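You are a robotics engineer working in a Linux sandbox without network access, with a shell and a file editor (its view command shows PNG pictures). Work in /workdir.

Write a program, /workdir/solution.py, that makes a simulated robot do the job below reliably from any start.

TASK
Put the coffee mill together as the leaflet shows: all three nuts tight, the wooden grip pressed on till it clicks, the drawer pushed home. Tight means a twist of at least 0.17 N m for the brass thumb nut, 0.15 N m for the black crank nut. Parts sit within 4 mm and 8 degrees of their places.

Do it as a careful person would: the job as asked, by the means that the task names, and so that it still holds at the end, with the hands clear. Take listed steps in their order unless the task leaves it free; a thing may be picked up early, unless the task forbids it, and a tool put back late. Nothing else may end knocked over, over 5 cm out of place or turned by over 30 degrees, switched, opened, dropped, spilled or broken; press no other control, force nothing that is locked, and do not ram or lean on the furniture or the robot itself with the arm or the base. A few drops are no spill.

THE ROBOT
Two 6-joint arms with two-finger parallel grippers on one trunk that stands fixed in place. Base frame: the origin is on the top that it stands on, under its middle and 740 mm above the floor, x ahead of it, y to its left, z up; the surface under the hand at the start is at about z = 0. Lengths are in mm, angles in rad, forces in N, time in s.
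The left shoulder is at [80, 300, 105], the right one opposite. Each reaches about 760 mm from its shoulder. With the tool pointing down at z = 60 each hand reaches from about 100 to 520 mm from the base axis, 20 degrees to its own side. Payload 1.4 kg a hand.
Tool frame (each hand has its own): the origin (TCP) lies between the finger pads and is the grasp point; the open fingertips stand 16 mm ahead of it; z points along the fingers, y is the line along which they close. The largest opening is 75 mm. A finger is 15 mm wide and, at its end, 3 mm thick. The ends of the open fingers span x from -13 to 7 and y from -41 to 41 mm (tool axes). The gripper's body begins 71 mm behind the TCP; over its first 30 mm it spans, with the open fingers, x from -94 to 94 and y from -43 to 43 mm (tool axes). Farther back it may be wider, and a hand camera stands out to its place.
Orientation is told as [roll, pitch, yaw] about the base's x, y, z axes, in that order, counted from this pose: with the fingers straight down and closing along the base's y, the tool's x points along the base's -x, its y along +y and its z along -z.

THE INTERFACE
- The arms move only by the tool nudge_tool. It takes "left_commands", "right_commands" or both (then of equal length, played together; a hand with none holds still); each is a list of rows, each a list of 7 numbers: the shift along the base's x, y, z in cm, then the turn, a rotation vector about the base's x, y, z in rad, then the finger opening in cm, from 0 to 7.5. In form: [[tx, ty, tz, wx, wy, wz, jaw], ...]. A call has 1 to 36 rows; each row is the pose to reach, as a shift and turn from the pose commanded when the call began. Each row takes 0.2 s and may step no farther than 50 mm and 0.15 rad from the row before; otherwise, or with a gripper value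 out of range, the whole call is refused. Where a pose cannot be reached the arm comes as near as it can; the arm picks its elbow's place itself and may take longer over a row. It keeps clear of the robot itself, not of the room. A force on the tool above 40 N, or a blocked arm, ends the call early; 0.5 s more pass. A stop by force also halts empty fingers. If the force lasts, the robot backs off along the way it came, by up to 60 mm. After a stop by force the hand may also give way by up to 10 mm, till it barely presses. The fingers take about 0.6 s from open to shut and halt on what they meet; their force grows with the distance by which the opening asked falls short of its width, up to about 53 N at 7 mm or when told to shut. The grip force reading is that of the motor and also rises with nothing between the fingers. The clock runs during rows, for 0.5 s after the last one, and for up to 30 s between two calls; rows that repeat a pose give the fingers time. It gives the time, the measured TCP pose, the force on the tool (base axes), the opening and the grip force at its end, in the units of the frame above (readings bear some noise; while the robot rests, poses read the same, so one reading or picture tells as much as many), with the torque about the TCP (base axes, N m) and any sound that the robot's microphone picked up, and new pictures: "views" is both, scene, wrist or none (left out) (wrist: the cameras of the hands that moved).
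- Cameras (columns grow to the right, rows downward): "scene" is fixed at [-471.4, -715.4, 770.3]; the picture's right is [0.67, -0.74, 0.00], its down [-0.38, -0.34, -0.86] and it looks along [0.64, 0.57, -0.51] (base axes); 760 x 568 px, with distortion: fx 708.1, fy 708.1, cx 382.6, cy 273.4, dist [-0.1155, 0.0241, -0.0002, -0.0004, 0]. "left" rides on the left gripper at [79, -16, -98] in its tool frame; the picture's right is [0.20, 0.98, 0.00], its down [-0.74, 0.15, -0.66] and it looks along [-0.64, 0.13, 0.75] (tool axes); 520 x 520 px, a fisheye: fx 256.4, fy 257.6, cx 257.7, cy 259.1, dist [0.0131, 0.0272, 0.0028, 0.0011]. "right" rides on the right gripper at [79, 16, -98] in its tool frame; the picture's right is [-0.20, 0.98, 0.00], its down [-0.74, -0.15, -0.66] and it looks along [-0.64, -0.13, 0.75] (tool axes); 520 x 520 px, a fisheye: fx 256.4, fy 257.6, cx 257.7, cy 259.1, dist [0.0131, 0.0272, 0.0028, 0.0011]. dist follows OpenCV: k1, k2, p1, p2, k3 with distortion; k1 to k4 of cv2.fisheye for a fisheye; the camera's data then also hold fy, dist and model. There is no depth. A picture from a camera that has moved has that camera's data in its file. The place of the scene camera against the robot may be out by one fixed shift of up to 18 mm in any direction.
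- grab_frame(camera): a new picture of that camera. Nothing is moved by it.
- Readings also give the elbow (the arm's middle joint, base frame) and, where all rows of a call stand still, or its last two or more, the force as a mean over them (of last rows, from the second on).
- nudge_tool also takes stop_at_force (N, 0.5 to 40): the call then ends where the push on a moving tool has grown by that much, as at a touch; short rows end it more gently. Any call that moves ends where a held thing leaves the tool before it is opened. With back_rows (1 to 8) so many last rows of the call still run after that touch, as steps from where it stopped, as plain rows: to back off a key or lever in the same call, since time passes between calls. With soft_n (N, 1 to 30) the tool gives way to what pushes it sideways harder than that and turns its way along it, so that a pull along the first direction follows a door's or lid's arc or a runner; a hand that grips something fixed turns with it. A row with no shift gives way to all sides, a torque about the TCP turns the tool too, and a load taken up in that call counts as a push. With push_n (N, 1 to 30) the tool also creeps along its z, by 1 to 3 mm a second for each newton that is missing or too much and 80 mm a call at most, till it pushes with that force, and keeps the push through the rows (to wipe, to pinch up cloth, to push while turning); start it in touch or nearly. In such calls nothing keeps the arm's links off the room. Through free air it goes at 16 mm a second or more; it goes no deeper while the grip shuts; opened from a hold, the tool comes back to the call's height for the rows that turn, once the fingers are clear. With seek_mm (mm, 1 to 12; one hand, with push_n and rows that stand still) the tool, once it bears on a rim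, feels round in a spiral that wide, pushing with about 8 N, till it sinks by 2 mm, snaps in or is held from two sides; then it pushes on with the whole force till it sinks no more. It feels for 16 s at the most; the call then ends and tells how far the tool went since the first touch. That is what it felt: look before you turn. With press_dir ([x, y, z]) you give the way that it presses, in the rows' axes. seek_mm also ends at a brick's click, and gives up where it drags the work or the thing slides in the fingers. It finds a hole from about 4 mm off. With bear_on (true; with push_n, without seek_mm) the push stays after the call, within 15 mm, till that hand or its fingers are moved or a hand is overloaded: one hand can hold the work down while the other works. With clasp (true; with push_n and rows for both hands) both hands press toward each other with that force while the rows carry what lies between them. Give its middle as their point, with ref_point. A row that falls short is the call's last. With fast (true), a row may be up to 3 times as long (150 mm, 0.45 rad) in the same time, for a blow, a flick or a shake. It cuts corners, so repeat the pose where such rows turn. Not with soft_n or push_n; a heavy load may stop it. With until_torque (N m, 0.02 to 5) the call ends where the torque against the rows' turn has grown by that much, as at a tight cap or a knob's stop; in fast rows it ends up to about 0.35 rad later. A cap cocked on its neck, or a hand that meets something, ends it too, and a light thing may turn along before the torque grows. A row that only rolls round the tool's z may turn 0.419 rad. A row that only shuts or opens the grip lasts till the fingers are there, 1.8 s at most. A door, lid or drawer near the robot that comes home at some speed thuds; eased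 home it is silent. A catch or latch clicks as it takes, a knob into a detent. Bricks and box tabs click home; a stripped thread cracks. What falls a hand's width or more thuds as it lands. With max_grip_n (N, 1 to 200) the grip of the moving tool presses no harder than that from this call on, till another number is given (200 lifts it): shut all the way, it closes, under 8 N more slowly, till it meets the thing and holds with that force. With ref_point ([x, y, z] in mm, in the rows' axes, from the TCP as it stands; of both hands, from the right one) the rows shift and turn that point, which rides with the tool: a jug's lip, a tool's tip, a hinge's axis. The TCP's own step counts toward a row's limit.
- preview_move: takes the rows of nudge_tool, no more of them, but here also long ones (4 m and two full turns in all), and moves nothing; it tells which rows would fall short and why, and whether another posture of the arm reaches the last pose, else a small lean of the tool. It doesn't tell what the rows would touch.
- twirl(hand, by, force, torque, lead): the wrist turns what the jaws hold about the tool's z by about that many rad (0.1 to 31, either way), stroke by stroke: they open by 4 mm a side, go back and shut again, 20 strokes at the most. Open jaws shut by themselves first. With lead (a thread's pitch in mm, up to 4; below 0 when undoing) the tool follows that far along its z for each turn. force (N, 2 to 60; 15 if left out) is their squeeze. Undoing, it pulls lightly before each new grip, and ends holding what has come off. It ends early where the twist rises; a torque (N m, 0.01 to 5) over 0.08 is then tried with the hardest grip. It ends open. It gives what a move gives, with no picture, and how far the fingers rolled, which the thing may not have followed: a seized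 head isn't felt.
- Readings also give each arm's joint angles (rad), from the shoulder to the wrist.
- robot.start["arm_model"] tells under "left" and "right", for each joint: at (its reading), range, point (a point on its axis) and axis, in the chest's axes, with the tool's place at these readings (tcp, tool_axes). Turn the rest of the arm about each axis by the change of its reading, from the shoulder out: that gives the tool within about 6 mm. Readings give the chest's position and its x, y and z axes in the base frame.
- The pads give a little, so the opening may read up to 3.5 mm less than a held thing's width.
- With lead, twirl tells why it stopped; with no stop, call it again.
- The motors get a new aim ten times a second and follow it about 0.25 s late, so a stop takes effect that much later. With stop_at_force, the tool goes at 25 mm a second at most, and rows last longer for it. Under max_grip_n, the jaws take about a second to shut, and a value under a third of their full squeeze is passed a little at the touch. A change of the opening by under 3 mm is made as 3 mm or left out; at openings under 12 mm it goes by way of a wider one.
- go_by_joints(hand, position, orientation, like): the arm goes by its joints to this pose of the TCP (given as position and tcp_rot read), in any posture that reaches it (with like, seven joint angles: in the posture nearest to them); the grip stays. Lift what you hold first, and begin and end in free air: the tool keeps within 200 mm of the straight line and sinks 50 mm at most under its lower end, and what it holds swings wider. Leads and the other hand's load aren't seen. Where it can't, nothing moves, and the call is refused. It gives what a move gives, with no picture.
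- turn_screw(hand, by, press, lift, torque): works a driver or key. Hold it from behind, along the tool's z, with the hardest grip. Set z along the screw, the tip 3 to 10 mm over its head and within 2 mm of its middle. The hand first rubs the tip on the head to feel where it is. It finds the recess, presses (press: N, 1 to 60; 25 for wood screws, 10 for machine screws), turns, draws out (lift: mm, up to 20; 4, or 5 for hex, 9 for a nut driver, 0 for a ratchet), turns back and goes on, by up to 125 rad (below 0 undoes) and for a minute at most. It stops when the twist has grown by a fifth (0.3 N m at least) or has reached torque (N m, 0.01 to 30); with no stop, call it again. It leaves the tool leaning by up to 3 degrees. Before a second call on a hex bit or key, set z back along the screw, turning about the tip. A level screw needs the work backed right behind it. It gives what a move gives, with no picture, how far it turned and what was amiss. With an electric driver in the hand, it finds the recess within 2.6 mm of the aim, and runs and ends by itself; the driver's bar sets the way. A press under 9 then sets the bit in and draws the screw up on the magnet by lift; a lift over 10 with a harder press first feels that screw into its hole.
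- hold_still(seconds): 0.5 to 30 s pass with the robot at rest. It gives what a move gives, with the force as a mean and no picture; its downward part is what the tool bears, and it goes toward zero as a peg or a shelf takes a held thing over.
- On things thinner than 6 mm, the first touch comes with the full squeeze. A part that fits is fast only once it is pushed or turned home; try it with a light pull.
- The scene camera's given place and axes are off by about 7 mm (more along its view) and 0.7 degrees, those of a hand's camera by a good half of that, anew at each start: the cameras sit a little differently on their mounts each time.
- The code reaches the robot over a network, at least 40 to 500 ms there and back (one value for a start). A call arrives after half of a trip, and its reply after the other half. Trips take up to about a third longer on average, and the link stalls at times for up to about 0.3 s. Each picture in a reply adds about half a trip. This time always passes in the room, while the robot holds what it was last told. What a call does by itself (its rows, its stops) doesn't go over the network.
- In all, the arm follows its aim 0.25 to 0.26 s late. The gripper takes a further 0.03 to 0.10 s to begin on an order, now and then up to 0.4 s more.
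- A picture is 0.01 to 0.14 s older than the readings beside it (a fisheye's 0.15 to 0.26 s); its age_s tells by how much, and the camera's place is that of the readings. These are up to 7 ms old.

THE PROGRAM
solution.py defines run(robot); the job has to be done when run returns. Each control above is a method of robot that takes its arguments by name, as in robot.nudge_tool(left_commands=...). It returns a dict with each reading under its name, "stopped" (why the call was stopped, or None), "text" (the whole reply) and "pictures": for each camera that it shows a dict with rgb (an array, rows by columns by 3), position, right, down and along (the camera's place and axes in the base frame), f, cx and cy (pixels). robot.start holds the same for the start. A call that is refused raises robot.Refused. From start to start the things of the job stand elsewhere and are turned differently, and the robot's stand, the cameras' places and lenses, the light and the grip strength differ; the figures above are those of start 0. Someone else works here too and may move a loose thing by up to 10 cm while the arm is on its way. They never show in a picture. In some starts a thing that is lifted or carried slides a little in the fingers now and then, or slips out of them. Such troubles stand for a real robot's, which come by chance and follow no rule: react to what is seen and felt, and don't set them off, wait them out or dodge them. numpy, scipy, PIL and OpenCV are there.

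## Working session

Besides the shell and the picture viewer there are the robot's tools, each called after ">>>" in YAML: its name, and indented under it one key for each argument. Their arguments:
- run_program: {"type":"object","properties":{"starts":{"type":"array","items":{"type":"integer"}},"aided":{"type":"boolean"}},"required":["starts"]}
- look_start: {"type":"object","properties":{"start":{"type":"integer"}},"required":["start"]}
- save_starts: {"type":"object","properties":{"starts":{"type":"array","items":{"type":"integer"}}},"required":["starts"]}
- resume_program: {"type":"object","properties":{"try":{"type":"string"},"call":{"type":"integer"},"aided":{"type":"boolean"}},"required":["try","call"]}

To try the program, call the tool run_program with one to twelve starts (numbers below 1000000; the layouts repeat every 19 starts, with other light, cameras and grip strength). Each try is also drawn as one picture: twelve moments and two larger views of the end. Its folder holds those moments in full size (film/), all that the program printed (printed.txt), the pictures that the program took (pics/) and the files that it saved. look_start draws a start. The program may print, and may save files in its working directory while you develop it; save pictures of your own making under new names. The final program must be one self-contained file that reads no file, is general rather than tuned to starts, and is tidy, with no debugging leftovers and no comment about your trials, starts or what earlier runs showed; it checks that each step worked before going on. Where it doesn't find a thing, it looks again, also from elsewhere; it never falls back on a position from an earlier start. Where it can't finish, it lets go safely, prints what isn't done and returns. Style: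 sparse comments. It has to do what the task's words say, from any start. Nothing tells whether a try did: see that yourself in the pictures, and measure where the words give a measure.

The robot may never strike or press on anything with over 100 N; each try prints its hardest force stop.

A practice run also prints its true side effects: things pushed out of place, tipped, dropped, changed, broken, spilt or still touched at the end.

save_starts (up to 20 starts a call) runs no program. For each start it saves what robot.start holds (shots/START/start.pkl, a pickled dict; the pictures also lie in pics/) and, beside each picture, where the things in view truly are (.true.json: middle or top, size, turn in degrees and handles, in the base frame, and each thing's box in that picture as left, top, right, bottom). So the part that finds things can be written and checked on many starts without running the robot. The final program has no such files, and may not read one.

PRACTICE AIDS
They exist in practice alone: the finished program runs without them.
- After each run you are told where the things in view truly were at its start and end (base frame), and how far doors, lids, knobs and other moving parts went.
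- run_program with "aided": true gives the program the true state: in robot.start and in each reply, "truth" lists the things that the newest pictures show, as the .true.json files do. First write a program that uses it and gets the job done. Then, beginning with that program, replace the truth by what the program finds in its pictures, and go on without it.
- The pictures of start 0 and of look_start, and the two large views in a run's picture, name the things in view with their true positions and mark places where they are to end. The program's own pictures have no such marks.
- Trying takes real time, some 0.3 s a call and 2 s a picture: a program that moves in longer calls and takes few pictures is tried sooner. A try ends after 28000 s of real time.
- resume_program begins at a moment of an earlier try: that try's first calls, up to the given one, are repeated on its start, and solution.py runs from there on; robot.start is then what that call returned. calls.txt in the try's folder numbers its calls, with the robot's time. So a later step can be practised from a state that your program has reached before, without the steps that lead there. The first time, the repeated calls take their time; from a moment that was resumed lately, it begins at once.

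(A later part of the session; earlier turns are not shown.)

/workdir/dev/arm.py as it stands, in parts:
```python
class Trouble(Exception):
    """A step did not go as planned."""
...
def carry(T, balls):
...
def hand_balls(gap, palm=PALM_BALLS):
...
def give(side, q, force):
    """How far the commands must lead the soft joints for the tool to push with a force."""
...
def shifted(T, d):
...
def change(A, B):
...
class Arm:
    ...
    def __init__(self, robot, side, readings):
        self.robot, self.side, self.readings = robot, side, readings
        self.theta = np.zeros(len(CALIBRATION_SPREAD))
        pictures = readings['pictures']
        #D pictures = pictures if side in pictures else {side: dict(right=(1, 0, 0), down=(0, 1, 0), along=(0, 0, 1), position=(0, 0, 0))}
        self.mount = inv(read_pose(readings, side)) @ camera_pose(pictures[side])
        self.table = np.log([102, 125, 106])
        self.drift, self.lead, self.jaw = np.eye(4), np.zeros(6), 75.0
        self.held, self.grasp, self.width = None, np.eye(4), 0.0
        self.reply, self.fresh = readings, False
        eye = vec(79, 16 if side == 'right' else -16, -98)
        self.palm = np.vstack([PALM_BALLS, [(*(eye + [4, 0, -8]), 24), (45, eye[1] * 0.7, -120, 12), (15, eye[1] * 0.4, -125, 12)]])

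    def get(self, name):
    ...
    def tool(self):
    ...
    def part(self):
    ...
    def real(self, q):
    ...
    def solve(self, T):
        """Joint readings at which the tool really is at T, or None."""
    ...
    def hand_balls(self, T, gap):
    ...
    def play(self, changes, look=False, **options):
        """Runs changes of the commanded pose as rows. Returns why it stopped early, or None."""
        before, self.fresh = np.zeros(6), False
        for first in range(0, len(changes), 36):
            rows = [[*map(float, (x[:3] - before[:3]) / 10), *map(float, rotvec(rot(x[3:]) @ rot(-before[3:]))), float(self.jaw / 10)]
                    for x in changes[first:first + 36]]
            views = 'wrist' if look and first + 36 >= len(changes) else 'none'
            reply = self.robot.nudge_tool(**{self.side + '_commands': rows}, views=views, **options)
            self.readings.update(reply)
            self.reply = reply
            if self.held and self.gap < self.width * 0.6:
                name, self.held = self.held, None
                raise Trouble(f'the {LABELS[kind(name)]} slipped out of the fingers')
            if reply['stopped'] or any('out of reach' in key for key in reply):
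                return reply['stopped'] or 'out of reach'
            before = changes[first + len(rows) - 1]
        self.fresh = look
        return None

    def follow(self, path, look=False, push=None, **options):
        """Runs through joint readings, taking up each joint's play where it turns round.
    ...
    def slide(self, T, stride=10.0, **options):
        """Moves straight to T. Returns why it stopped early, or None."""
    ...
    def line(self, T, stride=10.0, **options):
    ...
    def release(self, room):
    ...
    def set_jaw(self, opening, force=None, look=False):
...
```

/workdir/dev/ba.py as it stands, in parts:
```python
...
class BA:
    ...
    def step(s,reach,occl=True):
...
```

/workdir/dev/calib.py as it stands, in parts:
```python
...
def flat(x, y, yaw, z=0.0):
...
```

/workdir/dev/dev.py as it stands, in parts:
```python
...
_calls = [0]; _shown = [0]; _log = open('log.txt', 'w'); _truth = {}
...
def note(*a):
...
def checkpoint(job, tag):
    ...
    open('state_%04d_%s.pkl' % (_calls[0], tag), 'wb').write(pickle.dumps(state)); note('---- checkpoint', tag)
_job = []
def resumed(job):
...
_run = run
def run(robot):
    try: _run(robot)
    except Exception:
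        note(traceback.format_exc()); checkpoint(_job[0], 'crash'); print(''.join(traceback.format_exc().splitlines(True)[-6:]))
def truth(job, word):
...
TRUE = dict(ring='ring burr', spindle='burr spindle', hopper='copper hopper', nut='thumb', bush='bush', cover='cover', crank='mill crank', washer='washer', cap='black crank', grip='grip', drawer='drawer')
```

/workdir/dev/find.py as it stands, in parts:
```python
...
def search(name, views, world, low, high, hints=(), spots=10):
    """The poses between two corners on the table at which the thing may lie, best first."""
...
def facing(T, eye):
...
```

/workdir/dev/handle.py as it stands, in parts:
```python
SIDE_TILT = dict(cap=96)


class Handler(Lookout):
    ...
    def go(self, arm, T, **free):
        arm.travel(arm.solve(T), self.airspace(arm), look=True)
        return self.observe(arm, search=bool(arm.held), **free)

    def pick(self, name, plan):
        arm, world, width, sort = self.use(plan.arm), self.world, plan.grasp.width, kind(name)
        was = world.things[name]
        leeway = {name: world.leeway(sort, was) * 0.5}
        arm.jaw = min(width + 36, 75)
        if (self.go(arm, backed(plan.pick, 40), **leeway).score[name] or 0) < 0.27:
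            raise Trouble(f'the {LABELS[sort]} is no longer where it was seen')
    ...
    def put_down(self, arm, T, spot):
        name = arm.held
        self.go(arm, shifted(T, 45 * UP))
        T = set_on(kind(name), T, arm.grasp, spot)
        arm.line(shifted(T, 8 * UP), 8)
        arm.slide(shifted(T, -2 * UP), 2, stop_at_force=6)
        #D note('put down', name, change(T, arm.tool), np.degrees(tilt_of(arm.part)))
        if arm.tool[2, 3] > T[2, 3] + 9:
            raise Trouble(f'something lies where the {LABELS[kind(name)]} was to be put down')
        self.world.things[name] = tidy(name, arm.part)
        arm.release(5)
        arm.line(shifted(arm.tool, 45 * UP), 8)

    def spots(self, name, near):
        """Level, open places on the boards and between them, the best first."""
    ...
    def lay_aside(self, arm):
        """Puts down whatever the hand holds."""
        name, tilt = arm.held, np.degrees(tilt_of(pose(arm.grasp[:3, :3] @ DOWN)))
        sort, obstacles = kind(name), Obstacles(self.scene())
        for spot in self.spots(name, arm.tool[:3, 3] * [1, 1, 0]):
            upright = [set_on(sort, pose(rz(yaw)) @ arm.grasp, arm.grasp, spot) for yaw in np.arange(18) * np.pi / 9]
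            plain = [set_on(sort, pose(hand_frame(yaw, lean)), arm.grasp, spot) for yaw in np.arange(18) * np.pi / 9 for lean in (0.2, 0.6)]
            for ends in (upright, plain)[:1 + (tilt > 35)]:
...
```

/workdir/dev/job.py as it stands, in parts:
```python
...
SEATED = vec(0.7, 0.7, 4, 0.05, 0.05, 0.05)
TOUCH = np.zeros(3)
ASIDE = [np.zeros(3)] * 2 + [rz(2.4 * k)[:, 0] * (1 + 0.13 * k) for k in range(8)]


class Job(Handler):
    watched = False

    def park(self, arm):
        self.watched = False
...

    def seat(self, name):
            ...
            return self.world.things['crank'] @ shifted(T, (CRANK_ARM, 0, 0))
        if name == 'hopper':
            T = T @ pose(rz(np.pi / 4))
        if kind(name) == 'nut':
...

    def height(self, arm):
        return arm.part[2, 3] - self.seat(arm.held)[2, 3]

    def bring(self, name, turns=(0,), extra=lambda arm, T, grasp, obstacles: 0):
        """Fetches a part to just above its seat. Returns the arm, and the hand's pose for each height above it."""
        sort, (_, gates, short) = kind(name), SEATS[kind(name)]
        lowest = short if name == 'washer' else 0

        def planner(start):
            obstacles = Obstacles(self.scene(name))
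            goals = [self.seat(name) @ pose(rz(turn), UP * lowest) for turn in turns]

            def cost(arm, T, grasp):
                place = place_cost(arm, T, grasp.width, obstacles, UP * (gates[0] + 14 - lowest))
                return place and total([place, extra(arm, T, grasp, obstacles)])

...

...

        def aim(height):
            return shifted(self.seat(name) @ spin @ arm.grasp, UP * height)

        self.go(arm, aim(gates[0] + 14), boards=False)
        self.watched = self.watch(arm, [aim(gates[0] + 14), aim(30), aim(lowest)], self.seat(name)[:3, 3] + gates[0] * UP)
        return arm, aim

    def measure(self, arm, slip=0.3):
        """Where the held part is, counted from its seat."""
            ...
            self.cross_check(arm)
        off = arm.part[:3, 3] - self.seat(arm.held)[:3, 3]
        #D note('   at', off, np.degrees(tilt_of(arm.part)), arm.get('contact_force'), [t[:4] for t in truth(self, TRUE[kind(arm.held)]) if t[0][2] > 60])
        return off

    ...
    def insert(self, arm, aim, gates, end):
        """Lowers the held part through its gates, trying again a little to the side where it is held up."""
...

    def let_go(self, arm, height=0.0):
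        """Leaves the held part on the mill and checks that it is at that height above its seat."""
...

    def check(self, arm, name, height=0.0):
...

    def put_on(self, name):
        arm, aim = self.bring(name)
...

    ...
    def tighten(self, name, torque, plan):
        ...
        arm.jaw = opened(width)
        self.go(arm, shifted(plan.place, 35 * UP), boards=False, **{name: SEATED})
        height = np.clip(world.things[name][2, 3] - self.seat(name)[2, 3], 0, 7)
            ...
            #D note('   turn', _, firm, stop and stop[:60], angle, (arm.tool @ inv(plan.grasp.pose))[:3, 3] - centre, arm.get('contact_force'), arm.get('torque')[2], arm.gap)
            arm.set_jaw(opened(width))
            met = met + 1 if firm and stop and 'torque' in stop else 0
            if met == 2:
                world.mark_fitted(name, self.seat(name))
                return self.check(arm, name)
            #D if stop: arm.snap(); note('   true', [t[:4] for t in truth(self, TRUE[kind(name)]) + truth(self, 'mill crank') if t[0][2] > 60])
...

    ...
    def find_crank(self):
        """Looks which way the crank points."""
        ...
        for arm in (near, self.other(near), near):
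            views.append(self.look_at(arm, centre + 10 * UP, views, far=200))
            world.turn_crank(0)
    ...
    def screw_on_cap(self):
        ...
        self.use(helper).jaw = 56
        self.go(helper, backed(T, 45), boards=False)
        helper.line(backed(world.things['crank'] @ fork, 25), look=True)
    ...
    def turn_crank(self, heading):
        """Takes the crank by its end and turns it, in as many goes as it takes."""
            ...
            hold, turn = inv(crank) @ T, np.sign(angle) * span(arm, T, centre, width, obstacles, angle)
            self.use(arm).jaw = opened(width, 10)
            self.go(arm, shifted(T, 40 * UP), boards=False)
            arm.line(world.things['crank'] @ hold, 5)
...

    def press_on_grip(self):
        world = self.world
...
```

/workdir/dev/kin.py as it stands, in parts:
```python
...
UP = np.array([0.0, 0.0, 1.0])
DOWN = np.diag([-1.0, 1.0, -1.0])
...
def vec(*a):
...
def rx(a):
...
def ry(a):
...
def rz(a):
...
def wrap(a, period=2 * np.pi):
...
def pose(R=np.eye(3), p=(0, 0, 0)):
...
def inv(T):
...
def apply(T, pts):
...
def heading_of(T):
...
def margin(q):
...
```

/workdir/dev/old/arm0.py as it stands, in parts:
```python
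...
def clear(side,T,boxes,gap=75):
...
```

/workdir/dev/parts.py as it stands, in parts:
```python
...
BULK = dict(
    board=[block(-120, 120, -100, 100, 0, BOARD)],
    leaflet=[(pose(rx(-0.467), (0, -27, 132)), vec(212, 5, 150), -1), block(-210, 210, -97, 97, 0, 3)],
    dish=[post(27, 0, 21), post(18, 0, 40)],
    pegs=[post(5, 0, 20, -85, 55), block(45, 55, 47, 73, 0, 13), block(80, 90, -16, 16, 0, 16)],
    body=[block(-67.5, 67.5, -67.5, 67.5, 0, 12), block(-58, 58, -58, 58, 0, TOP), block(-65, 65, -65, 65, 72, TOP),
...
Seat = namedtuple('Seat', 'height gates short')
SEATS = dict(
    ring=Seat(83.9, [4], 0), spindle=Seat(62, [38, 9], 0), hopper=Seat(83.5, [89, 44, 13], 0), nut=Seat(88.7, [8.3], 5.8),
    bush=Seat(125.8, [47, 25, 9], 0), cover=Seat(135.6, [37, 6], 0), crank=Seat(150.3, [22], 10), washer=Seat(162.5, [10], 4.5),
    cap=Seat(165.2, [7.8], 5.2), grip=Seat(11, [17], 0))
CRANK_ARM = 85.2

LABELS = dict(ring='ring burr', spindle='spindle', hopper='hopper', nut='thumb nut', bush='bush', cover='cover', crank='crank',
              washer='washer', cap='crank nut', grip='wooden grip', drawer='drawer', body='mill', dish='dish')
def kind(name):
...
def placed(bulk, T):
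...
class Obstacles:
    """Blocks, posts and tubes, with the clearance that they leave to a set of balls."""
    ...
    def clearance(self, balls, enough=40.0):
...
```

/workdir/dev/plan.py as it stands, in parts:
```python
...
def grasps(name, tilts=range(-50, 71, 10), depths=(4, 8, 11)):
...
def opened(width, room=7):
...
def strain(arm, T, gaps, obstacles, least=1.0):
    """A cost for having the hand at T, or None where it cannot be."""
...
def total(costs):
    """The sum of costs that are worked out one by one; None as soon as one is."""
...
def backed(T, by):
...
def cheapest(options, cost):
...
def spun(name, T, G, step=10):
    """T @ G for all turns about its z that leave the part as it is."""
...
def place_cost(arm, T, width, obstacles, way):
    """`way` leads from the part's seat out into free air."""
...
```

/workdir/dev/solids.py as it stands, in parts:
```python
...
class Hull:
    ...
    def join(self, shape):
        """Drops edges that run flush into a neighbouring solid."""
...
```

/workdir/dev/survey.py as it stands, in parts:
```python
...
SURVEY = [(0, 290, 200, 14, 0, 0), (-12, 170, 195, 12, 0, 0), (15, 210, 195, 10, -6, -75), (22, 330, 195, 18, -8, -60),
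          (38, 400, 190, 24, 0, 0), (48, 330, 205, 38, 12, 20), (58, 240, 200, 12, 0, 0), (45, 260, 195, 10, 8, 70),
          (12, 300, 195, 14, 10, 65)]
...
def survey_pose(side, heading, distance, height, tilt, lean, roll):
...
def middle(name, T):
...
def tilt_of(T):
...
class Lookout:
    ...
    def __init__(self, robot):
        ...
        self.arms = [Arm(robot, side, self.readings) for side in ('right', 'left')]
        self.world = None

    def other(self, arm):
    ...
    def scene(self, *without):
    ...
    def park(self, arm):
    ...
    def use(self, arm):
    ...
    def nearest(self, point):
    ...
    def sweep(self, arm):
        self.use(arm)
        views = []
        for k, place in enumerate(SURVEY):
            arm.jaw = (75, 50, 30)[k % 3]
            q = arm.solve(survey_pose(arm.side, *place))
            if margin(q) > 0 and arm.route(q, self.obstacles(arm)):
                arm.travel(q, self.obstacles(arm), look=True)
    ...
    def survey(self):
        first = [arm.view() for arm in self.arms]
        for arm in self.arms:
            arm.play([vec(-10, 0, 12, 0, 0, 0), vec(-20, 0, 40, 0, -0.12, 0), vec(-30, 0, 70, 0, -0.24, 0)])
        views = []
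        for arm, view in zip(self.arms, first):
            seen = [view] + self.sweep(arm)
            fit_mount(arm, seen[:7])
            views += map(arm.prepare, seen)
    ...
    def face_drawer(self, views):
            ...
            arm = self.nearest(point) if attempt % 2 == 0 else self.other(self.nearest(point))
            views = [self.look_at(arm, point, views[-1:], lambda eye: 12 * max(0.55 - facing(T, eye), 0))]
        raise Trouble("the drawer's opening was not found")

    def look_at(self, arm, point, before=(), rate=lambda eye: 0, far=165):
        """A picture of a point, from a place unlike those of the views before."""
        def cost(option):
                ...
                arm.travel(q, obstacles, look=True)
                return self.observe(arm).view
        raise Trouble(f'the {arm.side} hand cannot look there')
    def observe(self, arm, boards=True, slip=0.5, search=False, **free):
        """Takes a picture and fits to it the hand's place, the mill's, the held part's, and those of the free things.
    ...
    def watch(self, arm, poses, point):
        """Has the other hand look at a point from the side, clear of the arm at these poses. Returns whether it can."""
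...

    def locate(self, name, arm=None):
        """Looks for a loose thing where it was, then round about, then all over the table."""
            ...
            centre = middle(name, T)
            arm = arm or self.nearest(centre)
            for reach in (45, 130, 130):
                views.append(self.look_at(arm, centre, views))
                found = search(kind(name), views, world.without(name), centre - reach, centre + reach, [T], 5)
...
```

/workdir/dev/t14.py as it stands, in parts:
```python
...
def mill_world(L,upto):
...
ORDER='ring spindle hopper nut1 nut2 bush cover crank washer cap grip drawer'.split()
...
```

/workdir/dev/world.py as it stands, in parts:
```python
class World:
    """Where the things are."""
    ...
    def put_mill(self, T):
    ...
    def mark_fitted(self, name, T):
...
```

```bash
cd /workdir/dev && python - <<'E'
def sub(f,*pairs):
    s=open(f).read()
    for a,b in pairs:
        assert s.count(a)==1,(f,a,s.count(a))
        s=s.replace(a,b)
    open(f,'w').write(s)
open('ed.py','w').write('''def sub(f,*pairs):
    s=open(f).read()
    for a,b in pairs:
        assert s.count(a)==1,(f,a,s.count(a))
        s=s.replace(a,b)
    open(f,'w').write(s)
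def cut(f,a,b,new):
    s=open(f).read(); assert s.count(a)==1,(f,a,s.count(a)); i=s.index(a); j=s.index(b,i+1) if b else len(s)
    open(f,'w').write(s[:i]+new+s[j:])
''')
from ed import cut
sub('parts.py',("grip=Seat(11, [17], 0))","grip=Seat(11, [17], 8), drawer=Seat(12, [95.5], 42))"),
 ("CRANK_ARM = 85.2","CRANK_ARM = 85.2\nKNOB = vec(0, -26.6, 22.5)"))
sub('arm.py',("self.reply, self.fresh = readings, False","self.reply, self.fresh, self.sounds, self.lost = readings, False, [], {}"),
 ("            self.reply = reply\n","            self.reply = reply\n            self.sounds.append(reply.get('heard') or '')\n"),
 ("                name, self.held = self.held, None\n","                name, self.lost[self.held], self.held = self.held, self.part, None\n"))
sub('survey.py',
 ("        self.world = None\n","        self.world, self.sweeps = None, 0\n"),
 ("""        views = []
        for k, place in enumerate(SURVEY):
            arm.jaw = (75, 50, 30)[k % 3]
            q = arm.solve(survey_pose(arm.side, *place))
""","""        views, aside = [], (0, 9, -8)[self.sweeps // 2 % 3]
        self.sweeps += 1
        for k, (heading, *place) in enumerate(SURVEY):
            arm.jaw = (75, 50, 30)[k % 3]
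            q = arm.solve(survey_pose(arm.side, heading + aside, *place))
"""),
 ("""        first = [arm.view() for arm in self.arms]
        for arm in self.arms:
            arm.play([vec(-10, 0, 12, 0, 0, 0), vec(-20, 0, 40, 0, -0.12, 0), vec(-30, 0, 70, 0, -0.24, 0)])
        views = []
        for arm, view in zip(self.arms, first):
            seen = [view] + self.sweep(arm)
""","""        views, first = [], {arm: [] for arm in self.arms}
        if not self.sweeps:
            first = {arm: [arm.view()] for arm in self.arms}
            for arm in self.arms:
                arm.play([vec(-10, 0, 12, 0, 0, 0), vec(-20, 0, 40, 0, -0.12, 0), vec(-30, 0, 70, 0, -0.24, 0)])
        for arm in self.arms:
            seen = first[arm] + self.sweep(arm)
"""),
 ("lambda eye: 12 * max(0.55 - facing(T, eye), 0))]","lambda eye: 12 * max(0.55 - facing(T, eye), 0)).view]"),
 ("rate=lambda eye: 0, far=165):\n        \"\"\"A picture of a point,","rate=lambda eye: 0, far=165, **free):\n        \"\"\"Observes a point"),
 ("return self.observe(arm).view","return self.observe(arm, **free)"),
 ("views.append(self.look_at(arm, centre, views))","views.append(self.look_at(arm, centre, views).view)"),
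 ("""    def locate(self, name, arm=None):""","""    def locate_mill(self):
        \"\"\"Makes sure that the mill is where it was, and finds it again if it is not.\"\"\"
        world, views, was = self.world, [], self.world.things['body']
        centre = middle('body', was)
        near = self.nearest(centre)
        for arm in (near, self.other(near), near):
            sight = self.look_at(arm, centre + 30 * UP, views, far=260)
            if (sight.score['body'] or 0) > 0.3:
                return
            sight.view.screens = []
            views.append(sight.view)
        found = search('body', views, World(world.boards), centre - 160, centre + 160)
        if not found or found[0].edge < 0.3:
            raise Trouble('the mill was not found')
        T = found[0].pose
        world.put_mill(flat(*T[:2, 3], heading_of(was) + wrap(heading_of(T) - heading_of(was), np.pi / 2)))

    def locate(self, name):"""),
 ("            arm = arm or self.nearest(centre)\n            for reach in (45, 130, 130):\n                views.append(self.look_at(arm,","            for reach in (45, 130, 130):\n                views.append(self.look_at(self.nearest(centre),"),
)
sub('handle.py',
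 ("        arm.slide(shifted(T, -2 * UP), 2, stop_at_force=6)","        arm.slide(shifted(T, -0.7 * UP), 2, push=TOUCH, stop_at_force=13)"),
 ("SIDE_TILT = dict(cap=96)\n","SIDE_TILT = dict(cap=96)\nTOUCH = np.zeros(3)\n"),
 ("""        return self.observe(arm, search=bool(arm.held), **free)
""","""        return self.observe(arm, search=bool(arm.held), **free)

    def go_to_mill(self, arm, T, **free):
        score = self.go(arm, T, boards=False, **free).score['body']
        #D note('at mill', score)
        if score is not None and score < 0.15:
            raise Trouble('the mill is no longer where it was seen')
"""),
 ("        sort, obstacles = kind(name), Obstacles(self.scene())\n        for spot in self.spots(name, arm.tool","        sort, obstacles = kind(name), Obstacles(self.scene())\n        self.use(arm)\n        for spot in self.spots(name, arm.tool"),
)
sub('job.py',("TOUCH = np.zeros(3)\n",""),
 ("        if name == 'hopper':\n            T = T @","        if name == 'drawer':\n            T = shifted(T, (0, -57.2, 0))\n        if name == 'hopper':\n            T = T @"),
 ("""        return arm.part[2, 3] - self.seat(arm.held)[2, 3]
""","""        return (arm.part[:3, 3] - self.seat(arm.held)[:3, 3]) @ self.axes(arm.held)[:, 2]
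"""),
 ("    def height(self, arm):","""    def axes(self, name):
        \"\"\"Two directions across a part's way onto its seat, and the one in which its height is counted.\"\"\"
        return self.world.things['body'][:3, :3] @ rx(np.pi / 2) if name == 'drawer' else np.eye(3)

    def play(self, name):
        return {name: np.kron(np.eye(2), self.axes(name)) * SEATED}

    def height(self, arm):"""),
 ("        lowest = short if name == 'washer' else 0\n","        lowest, out = short if name in ('washer', 'grip', 'drawer') else 0, self.axes(name)[:, 2]\n"),
 ("[self.seat(name) @ pose(rz(turn), UP * lowest) for turn in turns]","[shifted(self.seat(name) @ pose(rz(turn)), out * lowest) for turn in turns]"),
 ("obstacles, UP * (gates[0] + 14 - lowest))","obstacles, out * (gates[0] + 14 - lowest))"),
 ("spin @ arm.grasp, UP * height)","spin @ arm.grasp, out * height)"),
 ("""        self.go(arm, aim(gates[0] + 14), boards=False)
        self.watched = self.watch(arm, [aim(gates[0] + 14), aim(30), aim(lowest)], self.seat(name)[:3, 3] + gates[0] * UP)
""","""        self.go_to_mill(arm, shifted(aim(gates[0] + 14), 25 * UP * (name == 'drawer')))
        self.watched = self.watch(arm, [arm.tool, aim(gates[0] / 2), aim(lowest)], self.seat(name)[:3, 3] + min(gates[0], 25) * UP)
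"""),
 ("""        off = arm.part[:3, 3] - self.seat(arm.held)[:3, 3]
        #D note('   at', off, np.degrees(tilt_of(arm.part)), arm.get('contact_force'), [t[:4] for t in truth(self, TRUE[kind(arm.held)]) if t[0][2] > 60])
""","""        off = (arm.part[:3, 3] - self.seat(arm.held)[:3, 3]) @ self.axes(arm.held)
        #D note('   at', off, np.degrees(tilt_of(arm.part)), arm.get('contact_force'), [t[:4] for t in truth(self, TRUE[kind(arm.held)]) if t[0][2] > 60 or arm.held == 'drawer'])
"""),
 ("self.go(arm, shifted(plan.place, 35 * UP), boards=False, **{name: SEATED})","self.go_to_mill(arm, shifted(plan.place, 35 * UP), **{name: SEATED})"),
 ("                world.mark_fitted(name, self.seat(name))\n                return self.check(arm, name)","                return self.leave(arm, name, self.seat(name))"),
 ("views.append(self.look_at(arm, centre + 10 * UP, views, far=200))","views.append(self.look_at(arm, centre + 10 * UP, views, far=200).view)"),
 ("self.go(helper, backed(T, 45), boards=False)","self.go_to_mill(helper, backed(T, 45))"),
 ("self.go(arm, shifted(T, 40 * UP), boards=False)","self.go_to_mill(arm, shifted(T, 40 * UP))"),
 ("opened(width, 10)","width + 20"),
 ("            arm.set_jaw(opened(width))\n            arm.line(shifted(arm.tool, 40 * UP), 7, look=True)","            arm.set_jaw(width + 14)\n            arm.line(shifted(arm.tool, 40 * UP), 7, look=True)"),
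)
cut('job.py',"    def let_go(self","    def put_on(self",'''    def mark(self, name, T, height=0.0):
        """Notes that a part sits at a height above its seat, turned like T."""
        seat = self.seat(name)
        self.world.mark_fitted(name, shifted(seat @ pose(rz(heading_of(inv(seat) @ T))), self.axes(name)[:, 2] * height))

    def let_go(self, arm, height=0.0):
        name, T = arm.held, arm.part
        arm.release(4)
        self.leave(arm, name, T, height)

    def leave(self, arm, name, T, height=0.0):
        """Lifts the open hand off a part, and checks that the part sits at that height."""
        self.mark(name, T, height)
        arm.line(shifted(arm.tool, UP * 30), 7, look=True)
        if not self.sits(name, height, self.observe(arm, False, **self.play(name))):
            raise Trouble(f'the {LABELS[kind(name)]} does not sit in its place')

    def sits(self, name, height, sight):
        """Whether the sight, or else one from another side, shows a part at its place. If not, it counts as loose."""
        world, views, near = self.world, [], self.nearest(self.seat(name)[:3, 3])
        for arm in (near, self.other(near), None):
            T = world.things[name]
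            off = change(self.seat(name), T)[:3] @ self.axes(name) - height * UP
            #D note('check', name, sight.score[name], off, np.degrees(tilt_of(T)), [t[:4] for t in truth(self, TRUE[kind(name)]) if t[0][2] > 60 or name == 'drawer'])
            self.mark(name, T, height)
            if (sight.score[name] or 0) > 0.28 and np.hypot(*off[:2]) < 3 and abs(off[2]) < 3.3 and tilt_of(T) < 0.12:
                return True
            views.append(sight.view)
            sight = arm and self.look_at(arm, middle(name, T), views, **self.play(name))
        del world.fitted[name]
        return False

''')
cut('job.py',"    def press_on_grip(self",None,'''    def point_crank(self):
        self.find_crank()
        self.turn_crank(heading_of(self.world.things['body']))

    def press_on_grip(self):
        """Drops the grip onto the crank's pin, takes it from above and presses till it clicks."""
        world = self.world
        self.find_crank()
        if 'grip' not in world.fitted:
            arm, aim = self.bring('grip')
            self.insert(arm, aim, *SEATS['grip'][1:])
            self.let_go(arm, 2)
            #D checkpoint(self, 'gripon')
        seat, obstacles = self.seat('grip'), Obstacles(self.scene('grip'))

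        def cost(option):
            arm, grasp, T = option
            place = place_cost(arm, T, opened(grasp.width), obstacles, 45 * UP)
            return place and place + 10 * np.sum(give(arm.side, arm.solve(T), -100 * UP) ** 2)

        _, best = cheapest([(arm, grasp, T) for arm in self.arms for grasp in grasps('grip', range(5, 45, 5), (4,))
                            for T in spun('grip', seat, grasp.pose)], cost)
        if best is None:
            self.point_crank()
            raise Trouble('no hand can press the grip')
        arm, grasp, T = best
        self.use(arm).jaw = opened(grasp.width)
        self.go_to_mill(arm, shifted(T, 45 * UP))
        arm.line(shifted(self.seat('grip') @ inv(seat) @ T, 3 * UP), 5)
        arm.sounds.clear()
        arm.set_jaw(0, 60)
        start = arm.q
        for force in (6, 11, 15, 18, 22, 26, 30):
            arm.follow([start] * 3, push=-force * UP)
            #D note('press', force, change(arm.real(start), arm.tool), arm.get('contact_force'), arm.sounds[-1], arm.gap)
            if any('snap' in sound or 'click' in sound for sound in arm.sounds):
                arm.release(7)
                return self.leave(arm, 'grip', seat)
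        raise Trouble('the grip did not click')

    def start_drawer(self):
        """Rests the drawer's back on the ledge of the opening, and slides it half way in."""
        _, (gate,), short = SEATS['drawer']
        arm, aim = self.bring('drawer')

        def at(out, aside, up):
            return shifted(aim(out), self.axes('drawer') @ vec(aside, up, 0))

        for aside, up in DRAWER_ASIDE:
            for out, hover in ((9, 6), (5, 3), (3, 0)):
                arm.line(at(gate + out, aside, up + hover), 4, look=True)
                self.measure(arm)
            for out in (gate - 11, gate - 27, short):
                arm.slide(at(out, aside * (out > gate - 12), up), 3, look=True, push=TOUCH, stop_at_force=13)
                if self.measure(arm, 0.6)[2] > out + 8:
                    #D note('   HELD UP')
                    break
            if self.height(arm) < short + 10:
                return self.let_go(arm, self.height(arm))
            arm.line(shifted(arm.tool, self.axes('drawer')[:, 2] * (gate + 6 - self.height(arm))), 4)
        raise Trouble('the drawer does not go into its opening')

    def plan_push(self):
        """The best hand, and its pose with shut fingertips on the knob of the closed drawer."""
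        seat, out, obstacles = self.seat('drawer'), self.axes('drawer')[:, 2], Obstacles(self.scene('drawer'))
        drawer, balls = Obstacles(placed(BULK['drawer'], seat)), hand_balls(0)
        tips = balls[balls[:, 2] > 8] - [2.5, 0, 12, 0]

        def touching(R):
            return pose(R, apply(seat, KNOB) - R @ vec(2.5, 0, 12) + out * (tips[:, 3] - tips[:, :3] @ R.T @ out).max())

        def cost(option):
            arm, T = option
            if drawer.clearance(carry(shifted(T, 2 * out), balls)) > 0:
                return total([2 + 2 * T[:3, 2] @ out, *(strain(arm, shifted(T, out * far + UP * up), [0], obstacles, 3)
                                                       for far, up in ((0, 0), (30, 0), (62, 0), (62, 35)))])

        frames = [rz(yaw) @ ry(-tilt) @ rx(lean) @ DOWN for yaw in np.arange(18) * np.pi / 9
                  for tilt in (0, 0.3, 0.6, 0.9) for lean in (0, -0.3, 0.3, -0.6, 0.6)]
        _, best = cheapest([(arm, touching(R)) for arm in self.arms for R in frames if R[:, 2] @ out < -0.1], cost)
        if best is None:
            raise Trouble("no hand can reach the drawer's knob")
        return best

    def close_drawer(self):
        world = self.world
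        if 'drawer' not in world.fitted:
            self.start_drawer()
            #D checkpoint(self, 'drawerin')
        arm, T = self.plan_push()
        push = inv(self.seat('drawer')) @ T

        def at(out):
            return shifted(self.seat('drawer') @ push, self.axes('drawer')[:, 2] * out)

        def left_open():
            return (world.things['drawer'][:3, 3] - self.seat('drawer')[:3, 3]) @ self.axes('drawer')[:, 2]

        #D note('push', arm.side, np.degrees(np.arccos(-T[2, 2])), T[:3, 2] @ self.axes('drawer')[:, 2])
        self.use(arm).jaw = 0
        self.go_to_mill(arm, shifted(at(left_open() + 10), 35 * UP), **self.play('drawer'))
        arm.line(at(left_open() + 8), 7)
        for force in (1, 2.5, 4, 6):
            inward = -self.axes('drawer')[:, 2]
            arm.slide(at(0), 3, push=force * inward, stop_at_force=16)
            self.mark('drawer', self.seat('drawer'), max((at(0)[:3, 3] - arm.tool[:3, 3]) @ inward, 0))
            #D note('   pushed', force, change(at(0), arm.tool), arm.get('contact_force'), arm.sounds[-1])
            arm.line(at(left_open() + 10), 5, look=True)
            sight = self.observe(arm, False, **self.play('drawer'))
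            #D note('   open', left_open(), sight.score['drawer'], [t[:4] for t in truth(self, 'drawer') + truth(self, 'body')])
            if left_open() < 1.5 and (sight.score['drawer'] or 0) > 0.28:
                return arm.line(shifted(arm.tool, 35 * UP))
        raise Trouble('the drawer does not go home')

    def back_off(self, arm):
        """Takes the hand, and what it holds, straight out of where it was working."""
        if arm.held:
            far, axes = SEATS[kind(arm.held)].gates[0] + 14 - self.height(arm), self.axes(arm.held)
            if 0 < far < 125 and np.hypot(*(change(self.seat(arm.held), arm.part)[:3] @ axes)[:2]) < 15:
                arm.slide(shifted(arm.tool, far * axes[:, 2]), 5, stop_at_force=20)
        elif arm.jaw < 1:
            arm.release(7)
        obstacles = self.obstacles(arm)
        if arm.clearance(arm.q, obstacles) < 12:
            ways = [arm.solve(shifted(backed(arm.tool, back), up * UP)) for back, up in ((0, 35), (20, 20), (35, 0), (0, 15))]
            ways = [q for q in ways if margin(q) > 0]
            if ways:
                arm.slide(arm.real(max(ways, key=lambda q: min(arm.clearance(q, obstacles), 12))), 6, stop_at_force=20)

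    def withdraw(self):
        """Leaves both hands empty and out of the way."""
        for arm in self.arms:
            self.back_off(arm)
            for name, T in arm.lost.items():
                self.world.things[name] = shifted(T, -T[2, 3] * UP)
            arm.lost.clear()
        for arm in self.arms:
            if arm.held:
                self.lay_aside(arm)
        for arm in self.arms:
            self.park(arm)

    def attempt(self, *steps, tries=6):
        """Runs a step, starting it afresh after a trouble. Returns the last trouble if it never works."""
        for again in range(tries):
            try:
                if again:
                    self.withdraw()
                    if self.world:
                        self.locate_mill()
                return steps[0](*steps[1:]) and None
            except Exception as error:
                trouble = error
                #D note('TROUBLE', error if isinstance(error, Trouble) else traceback.format_exc()); checkpoint(self, 'trouble'); _troubles.append('%d %s' % (_calls[0], str(error)[:60]))
        return trouble


def run(robot):
    job = Job(robot)
    #D job = resumed(job)
    steps = [('finding the parts', job.survey),
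             *((LABELS[name], job.put_on, name) for name in ('ring', 'spindle', 'hopper')),
             ('first thumb nut', job.screw_on_nut, 'nut1'), ('second thumb nut', job.screw_on_nut, 'nut2'),
             *((LABELS[name], job.put_on, name) for name in ('bush', 'cover')),
             ('crank', job.put_on_crank), ('washer', job.put_on, 'washer'), ('crank nut', job.screw_on_cap),
             ('wooden grip', job.press_on_grip), ('pointing the crank', job.point_crank), ('drawer', job.close_drawer)]
    for k, (_, *step) in enumerate(steps):
        #D if k < getattr(job, 'step', 0): continue
        #D job.step = k; note('=====', k, _); checkpoint(job, 'step%d' % k)
        trouble = job.attempt(*step)
        if trouble:
            print(f'Stopped because {trouble}. Not done:', ', '.join(step[0] for step in steps[k:]))
            break
    try:
        job.withdraw()
    except Trouble as trouble:
        print('The hands could not be cleared away:', trouble)
''')
sub('job.py',("\n\n\nclass Job","\nDRAWER_ASIDE = [(0, -0.4), (0, -1.8), (1.6, -1), (-1.6, -1), (0, 1), (3, -2), (-3, -2)]\n\n\nclass Job"))
sub('dev.py',("_job = []","_job = []; _troubles = []"),("    try: _run(robot)\n","    try: _run(robot); print(_calls[0], 'calls;', _troubles); checkpoint(_job[0], 'end')\n"))
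E
cat > x1.py <<'E'
_r0 = resumed
def resumed(job):
    _r0(job); job.step = 12
    return job
E
python build.py dev ../runs/029_start3/state_0681_gripdone.pkl x1.py
cat > /tmp/t.py <<'E'
from t14 import *
for L in map(int,sys.argv[1:]):
    job=mill_world(L,ORDER); t=time.time()
    try:
        arm,T=job.plan_push(); print(L,arm.side,np.degrees(np.arccos(-T[2,2])).round(),(T[:3,:3].T@job.axes('drawer')[:,2]),arm.solve(T),round(time.time()-t,1))
    except Trouble as e: print(L,e)
E
./py /tmp/t.py $(seq 0 18)
```

```text
resume 029_start3 681
2466 lines
0 right 54.0 [ 0.36  0.91 -0.2 ] [ 1.01 -0.2   2.59 -0.16 -0.34 -0.01] 1.1
1 right 17.0 [ 0.1   0.95 -0.29] [ 1.47  0.64  1.32  1.1   0.28 -0.26] 0.8
2 left 38.0 [ 0.63 -0.49 -0.6 ] [-1.43 -0.37  2.49  0.74 -0.61 -0.77] 0.9
3 left 54.0 [ 0.33 -0.68 -0.65] [-1.49 -0.59  2.77  0.16 -0.6  -0.34] 1.0
4 left 47.0 [ 0.38 -0.59 -0.72] [-1.26 -0.4   2.6   0.41 -0.7  -0.28] 1.2
5 right 54.0 [ 0.55 -0.23 -0.8 ] [ 0.89  0.02  2.43 -0.21 -0.18  0.11] 1.0
6 left 38.0 [ 0.46 -0.7  -0.55] [-1.27 -0.42  2.55  0.48 -0.4  -0.19] 1.0
7 right 47.0 [ 0.42  0.55 -0.72] [1.45 0.79 1.16 0.92 0.74 0.55] 1.2
8 left 47.0 [ 0.39 -0.58 -0.72] [-1.43 -0.35  2.57  0.64 -0.78 -0.44] 1.1
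9 left 38.0 [ 0.43 -0.73 -0.53] [-1.68 -0.54  2.59  0.76 -0.59 -0.54] 1.0
10 right 52.0 [ 0.48  0.64 -0.6 ] [ 1.13 -0.3   2.64  0.02  0.33  0.38] 1.3
11 left 47.0 [ 0.33  0.63 -0.7 ] [-0.19 -0.16  2.46  0.37  0.66  0.16] 1.7
12 right 38.0 [-0.26  0.84 -0.48] [ 1.57  0.72  1.26  0.66  0.53 -0.24] 1.3
13 left 47.0 [ 0.4  -0.57 -0.72] [-1.2  -0.31  2.57  0.42 -0.66 -0.13] 1.3
14 left 38.0 [ 0.06 -0.94 -0.33] [-1.33 -0.45  2.58  0.38 -0.28 -0.05] 0.9
15 no hand can reach the drawer's knob
16 left 38.0 [ 0.63 -0.49 -0.6 ] [-1.33 -0.37  2.5   0.74 -0.58 -0.6 ] 0.9
17 left 34.0 [-0.47  0.73 -0.5 ] [-0.29  0.31  1.93  0.96  0.62  0.11] 0.5
18 right 54.0 [ 0.48 -0.43 -0.76] [ 0.8   0.16  2.23 -0.09 -0.49 -0.2 ] 0.9
```

```bash
cd /workdir/dev && cat > /tmp/t.py <<'E'
from t14 import *
job=mill_world(15,ORDER); self=job
seat, out, obstacles = self.seat('drawer'), self.axes('drawer')[:, 2], Obstacles(self.scene('drawer'))
drawer, balls = Obstacles(placed(BULK['drawer'], seat)), hand_balls(0)
tips = balls[balls[:, 2] > 8] - [2.5, 0, 12, 0]
def touching(R):
    return pose(R, apply(seat, KNOB) - R @ vec(2.5, 0, 12) + out * (tips[:, 3] - tips[:, :3] @ R.T @ out).max())
print(job.world.things['leaflet'][:3,3],np.degrees(heading_of(job.world.things['leaflet'])),apply(seat,KNOB))
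for yaw in np.arange(36)*10:
  for tilt in range(0,80,10):
    for lean in range(-40,41,10):
      R=rz(np.radians(yaw)) @ ry(-np.radians(tilt)) @ rx(np.radians(lean)) @ DOWN; T=touching(R)
      if R[:,2]@out>.2 or drawer.clearance(carry(shifted(T, 2 * out), balls)) <= 0: continue
      for arm in job.arms:
        ok=[strain(arm, shifted(T, out * far + UP * up), [0], obstacles, 3) is not None for far, up in ((0, 0), (30, 0), (50,0),(62, 0), (50, 35))]
        if sum(ok)>=3 and ok[0]: print(arm.side,yaw,tilt,lean,round(R[:,2]@out,2),np.array(ok)*1)
E
./py /tmp/t.py
```

```text
[628.06  14.85   0.71] -90.50051321433914 [434.83  -1.04  34.5 ]
right 0 0 30 -0.07 [1 1 0 0 1]
right 10 20 40 0.05 [1 1 0 0 1]
right 20 20 30 0.02 [1 1 0 0 1]
right 30 20 20 0.04 [1 1 1 0 1]
right 30 20 30 -0.08 [1 1 0 0 1]
right 30 30 40 -0.1 [1 1 0 0 1]
right 40 30 30 -0.08 [1 1 0 0 1]
right 50 30 20 -0.04 [1 1 1 0 1]
right 60 20 10 -0.04 [1 1 1 0 0]
right 60 30 20 -0.14 [1 1 1 0 0]
right 60 40 30 -0.26 [1 1 0 0 1]
right 60 50 30 -0.22 [1 1 0 0 1]
right 70 30 10 -0.07 [1 1 1 1 1]
right 80 30 10 -0.16 [1 1 1 0 0]
right 80 50 20 -0.32 [1 1 0 0 1]
right 90 50 10 -0.28 [1 1 1 0 1]
right 100 50 0 -0.24 [1 1 1 0 1]
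right 110 40 0 -0.3 [1 1 1 0 0]
right 120 40 -10 -0.26 [1 1 1 0 1]
right 120 50 -10 -0.33 [1 1 0 0 1]
right 130 50 -20 -0.31 [1 1 0 0 1]
left 240 50 10 -0.12 [1 1 0 0 1]
left 250 50 0 -0.16 [1 1 1 0 0]
left 270 40 -10 -0.08 [1 1 1 0 0]
left 290 40 -20 -0.02 [1 1 1 0 1]
left 300 30 -20 0.02 [1 1 1 0 0]
left 330 20 -20 0.17 [1 1 1 0 1]
right 350 0 40 0.02 [1 1 0 0 1]
```

>>> run_program:
  starts: [3]
  aided: true

```text
start 3: the program ran to its end; ended at 193 s after 40 calls; force stops 0; side effects: none; picture: runs/030_start3/film.png
truly, at the start (base frame, mm): coffee mill body middle [269.0, 71.0, 49.0], turned -93.0 degrees; ring burr middle [225.0, 187.0, 16.0], turned 28.0 degrees; burr spindle middle [230.0, 295.0, 64.0], turned -90.0 degrees; copper hopper middle [360.0, 247.0, 34.0], turned 150.0 degrees; spindle bush middle [185.0, -182.0, 17.0], turned -90.0 degrees; hopper cover middle [277.0, -110.0, 15.0], turned -90.0 degrees; mill crank middle [340.0, -177.0, 23.0], turned -90.0 degrees; brass washer middle [280.0, -245.0, 18.0], turned -90.0 degrees; grounds drawer middle [172.0, 389.0, 30.0], turned 175.0 degrees; brass thumb nut middle [342.0, -51.0, 18.0], turned -25.0 degrees; brass thumb nut middle [227.0, -184.0, 18.0], turned 37.0 degrees; black crank nut middle [282.0, -46.0, 20.0], turned -9.0 degrees; wooden crank grip middle [406.0, -174.0, 13.0], turned -83.0 degrees; table football ball middle [354.0, -357.0, 22.0], turned 106.0 degrees; small ball dish middle [354.0, -357.0, 10.0], turned -74.0 degrees; burr board middle [280.0, 300.0, 17.0], turned -90.0 degrees
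truly, at the end (base frame, mm): coffee mill body middle [269.0, 71.0, 49.0], turned -93.0 degrees; ring burr middle [225.0, 187.0, 16.0], turned 28.0 degrees; burr spindle middle [230.0, 295.0, 64.0], turned -90.0 degrees; copper hopper middle [360.0, 247.0, 34.0], turned 150.0 degrees; spindle bush middle [185.0, -182.0, 17.0], turned -90.0 degrees; hopper cover middle [277.0, -110.0, 15.0], turned -90.0 degrees; mill crank middle [340.0, -177.0, 23.0], turned -90.0 degrees; brass washer middle [280.0, -245.0, 18.0], turned -90.0 degrees; grounds drawer middle [172.0, 389.0, 30.0], turned 175.0 degrees; brass thumb nut middle [342.0, -51.0, 18.0], turned -25.0 degrees; brass thumb nut middle [227.0, -184.0, 18.0], turned 37.0 degrees; black crank nut middle [282.0, -46.0, 20.0], turned -9.0 degrees; wooden crank grip middle [406.0, -174.0, 13.0], turned -83.0 degrees; table football ball middle [354.0, -357.0, 22.0], turned 106.0 degrees; small ball dish middle [354.0, -357.0, 10.0], turned -74.0 degrees; burr board middle [280.0, 300.0, 17.0], turned -90.0 degrees
Stopped because there is no free way for the left arm. Not done: pointing the crank, drawer
The hands could not be cleared away: there is no free way for the left arm
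721 calls; ['687 the crank was not seen on the spindle', '694 the crank was not seen on the spindle', '701 the crank was not seen on the spindle', '708 the crank could not be turned', '715 the left hand cannot look there', '718 there is no free way for the left arm']
```

>>> resume_program:
  try: "029_start3"
  call: 681
  aided: true

```text
start 3: the program ran to its end; ended at 2151 s after 53 calls; force stops 0; side effects: mill drawer is still touched; picture: runs/031_start3/film.png
truly, at the start (base frame, mm): coffee mill body middle [269.0, 71.0, 49.0], turned -93.0 degrees; ring burr middle [225.0, 187.0, 16.0], turned 28.0 degrees; burr spindle middle [230.0, 295.0, 64.0], turned -90.0 degrees; copper hopper middle [360.0, 247.0, 34.0], turned 150.0 degrees; spindle bush middle [185.0, -182.0, 17.0], turned -90.0 degrees; hopper cover middle [277.0, -110.0, 15.0], turned -90.0 degrees; mill crank middle [340.0, -177.0, 23.0], turned -90.0 degrees; brass washer middle [280.0, -245.0, 18.0], turned -90.0 degrees; grounds drawer middle [172.0, 389.0, 30.0], turned 175.0 degrees; brass thumb nut middle [342.0, -51.0, 18.0], turned -25.0 degrees; brass thumb nut middle [227.0, -184.0, 18.0], turned 37.0 degrees; black crank nut middle [282.0, -46.0, 20.0], turned -9.0 degrees; wooden crank grip middle [406.0, -174.0, 13.0], turned -83.0 degrees; table football ball middle [354.0, -357.0, 22.0], turned 106.0 degrees; small ball dish middle [354.0, -357.0, 10.0], turned -74.0 degrees; burr board middle [280.0, 300.0, 17.0], turned -90.0 degrees
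truly, at the end (base frame, mm): coffee mill body middle [269.0, 72.0, 49.0], turned -93.0 degrees; copper hopper middle [268.0, 73.0, 110.0], turned 132.0 degrees; hopper cover middle [268.0, 72.0, 143.0], turned -76.0 degrees; mill crank middle [266.0, 29.0, 164.0], turned -92.0 degrees; brass washer middle [267.0, 71.0, 163.0], turned -70.0 degrees; grounds drawer middle [136.0, 79.0, 62.0], turned -92.0 degrees; brass thumb nut middle [224.0, 121.0, 99.0], turned 142.0 degrees; brass thumb nut middle [313.0, 23.0, 98.0], turned 99.0 degrees; black crank nut middle [267.0, 71.0, 177.0], turned -50.0 degrees; wooden crank grip middle [264.0, -14.0, 178.0], turned 29.0 degrees; crank board middle [280.0, -160.0, 10.0], turned -90.0 degrees; burr board middle [280.0, 300.0, 17.0], turned -90.0 degrees; small ball dish middle [354.0, -357.0, 10.0], turned -74.0 degrees; coffee mill leaflet middle [568.0, 74.0, 133.0], turned -91.0 degrees
Stopped because there is no free way for the right arm. Not done: drawer
The hands could not be cleared away: there is no free way for the right arm
734 calls; ['692 the drawer lies where it cannot be taken', '695 the drawer lies where it cannot be taken', '698 the drawer lies where it cannot be taken', '701 the drawer lies where it cannot be taken', '728 Non-positive determinant (left-handed or null coordinate fra', '731 there is no free way for the right arm']
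```

```bash
cd /workdir/dev && ./lg 030 200 700; ./lg 031 250
```

```text
[701] crank turn (0.44 0.67) (0.20 2.33)
[701] TROUBLE the crank was not seen on the spindle
[701] ---- checkpoint trouble
[704] crank turn (-0.69 6.23) (-1.29 5.99)
[706] crank turn (-0.34 6.20) (-0.50 1.70)
[708] crank turn (1.98 3.38) (0.72 0.19)
[708] turn crank 97
[708] TROUBLE the crank could not be turned
[708] ---- checkpoint trouble
[715] TROUBLE the left hand cannot look there
[715] ---- checkpoint trouble
[718] TROUBLE there is no free way for the left arm
[718] ---- checkpoint trouble
[721] ---- checkpoint end
[681] ===== 12 pointing the crank
[681] ---- checkpoint step12
[683] crank turn (2.68 6.27) (-0.32 0.24)
[683] turn crank 9.58
[685] at mill 0.57
[690] turn crank -1.05
[690] ===== 13 drawer
[690] ---- checkpoint step13
[692] locate drawer [(0.63 6.40 12) (0.48 4.20 6) (0.41 2.40 14) (0.38 2.10 13)]
[692] TROUBLE the drawer lies where it cannot be taken
[692] ---- checkpoint trouble
[695] locate drawer [(0.62 6.20 12) (0.51 4.20 6) (0.33 1.60 11) (0.29 1.20 13)]
[695] TROUBLE the drawer lies where it cannot be taken
[695] ---- checkpoint trouble
[698] locate drawer [(0.63 6.50 12) (0.63 6.20 11) (0.29 1.30 13) (0.21 0.20 13)]
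[698] TROUBLE the drawer lies where it cannot be taken
[698] ---- checkpoint trouble
[701] locate drawer [(0.61 6.10 11) (0.52 4.30 7) (0.34 1.70 12) (0.28 1.10 13)]
[701] TROUBLE the drawer lies where it cannot be taken
[701] ---- checkpoint trouble
[704] locate drawer [(0.63 6.30 11) (0.52 4.50 7) (0.49 4.30 7) (0.40 2.30 14)]
[704] plan drawer left 3.15 1.92 10 [-2.17 -2.3 47.29]
[708] gripped drawer 11.20 9.60 [ 0.89 0.19 -1.18][ 0.1 0.3 -0.3]
[708] in hand [-1.05 0.04 -1.3 ][-0.1 -0.8 -0.1] -0.74
[711] at mill 0.61
[712] watch right [ -94.34 -239.89 68.9 ] [ 0.35 -0.66 -0.66]
[714] at [ -0.1 5.63 104.12] 0.51 [0.60 -3.60 -0.10] [([142 78 41] [16 65] -93 1)]
[716] at [-1.15 3.44 99.19] 0.63 [-0.50 0.80 0.30] [([147 79 38] [14 63] -93 1)]
[718] at [-3. -0.21 98.33] 0.43 [-1.20 -1 1.40] [([148 81 34] [10 58] -93 1)]
[720] at [-0.89 1.45 96.75] 1.27 [-6.10 2.30 3.90] [([150 79 35] [12 59] -91 0)]
[720] HELD UP
[723] at [ -1.32 3.42 103.11] 1.05 [1.30 -3 -0.30] [([144 79 38] [13 62] -93 1)]
[725] at [ 0.6 1.4 101.64] 0.53 [0.20 -0.50 0] [([145 78 36] [12 60] -93 1)]
[727] at [-1.08 -1.31 97.78] 0.82 [-2.10 -1.10 4.40] [([149 79 34] [9 59] -93 2)]
[728] TROUBLE Traceback (most recent call last):
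 File "solution.py", line 2371, in attempt
 return steps[0](*steps[1:]) and None
 ~~~~~~~~^^^^^^^^^^^^
 File "solution.py", line 2308, in close_drawer
 self.start_drawer()
 ~~~~~~~~~~~~~~~~~^^
 File "solution.py", line 2275, in start_drawer
 if self.measure(arm, 0.6)[2] > out + 8:
 ~~~~~~~~~~~~^^^^^^^^^^
 File "solution.py", line 1972, in measure
 self.observe(arm, False, slip)
 ~~~~~~~~~~~~^^^^^^^^^^^^^^^^^^
 File "solution.py", line 1653, in observe
 world.turn_crank(0, 0.5)
 ~~~~~~~~~~~~~~~~^^^^^^^^
 File "solution.py", line 1296, in turn_crank
 step = pose(rz(angle)) @ moved(level, keep * change(level, seat)) @ inv(seat)
 ~~~~~~^^^^^^^^^^^^^
 File "solution.py", line 673, in change
 return np.r_[B[:3, 3] - A[:3, 3], rotvec(B[:3, :3] @ A[:3, :3].T)]
 ~~~~~~^^^^^^^^^^^^^^^^^^^^^^^^^
 File "solution.py", line 28, in rotvec
 return Rotation.from_matrix(R).as_rotvec()
 ~~~~~~~~~~~~~~~~~~~~^^^
 File "scipy/spatial/transform/_rotation.pyx", line 1143, in scipy.spatial.transform._rotation.Rotation.from_matrix
ValueError: Non-positive determinant (left-handed or null coordinate frame) in rotation matrix 0: [[ 0. 0. -0.01]
 [ 0. 0.01 -0.06]
 [-0. -0.06 0.55]].

[728] ---- checkpoint trouble
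[731] TROUBLE there is no free way for the right arm
[731] ---- checkpoint trouble
[734] ---- checkpoint end
```

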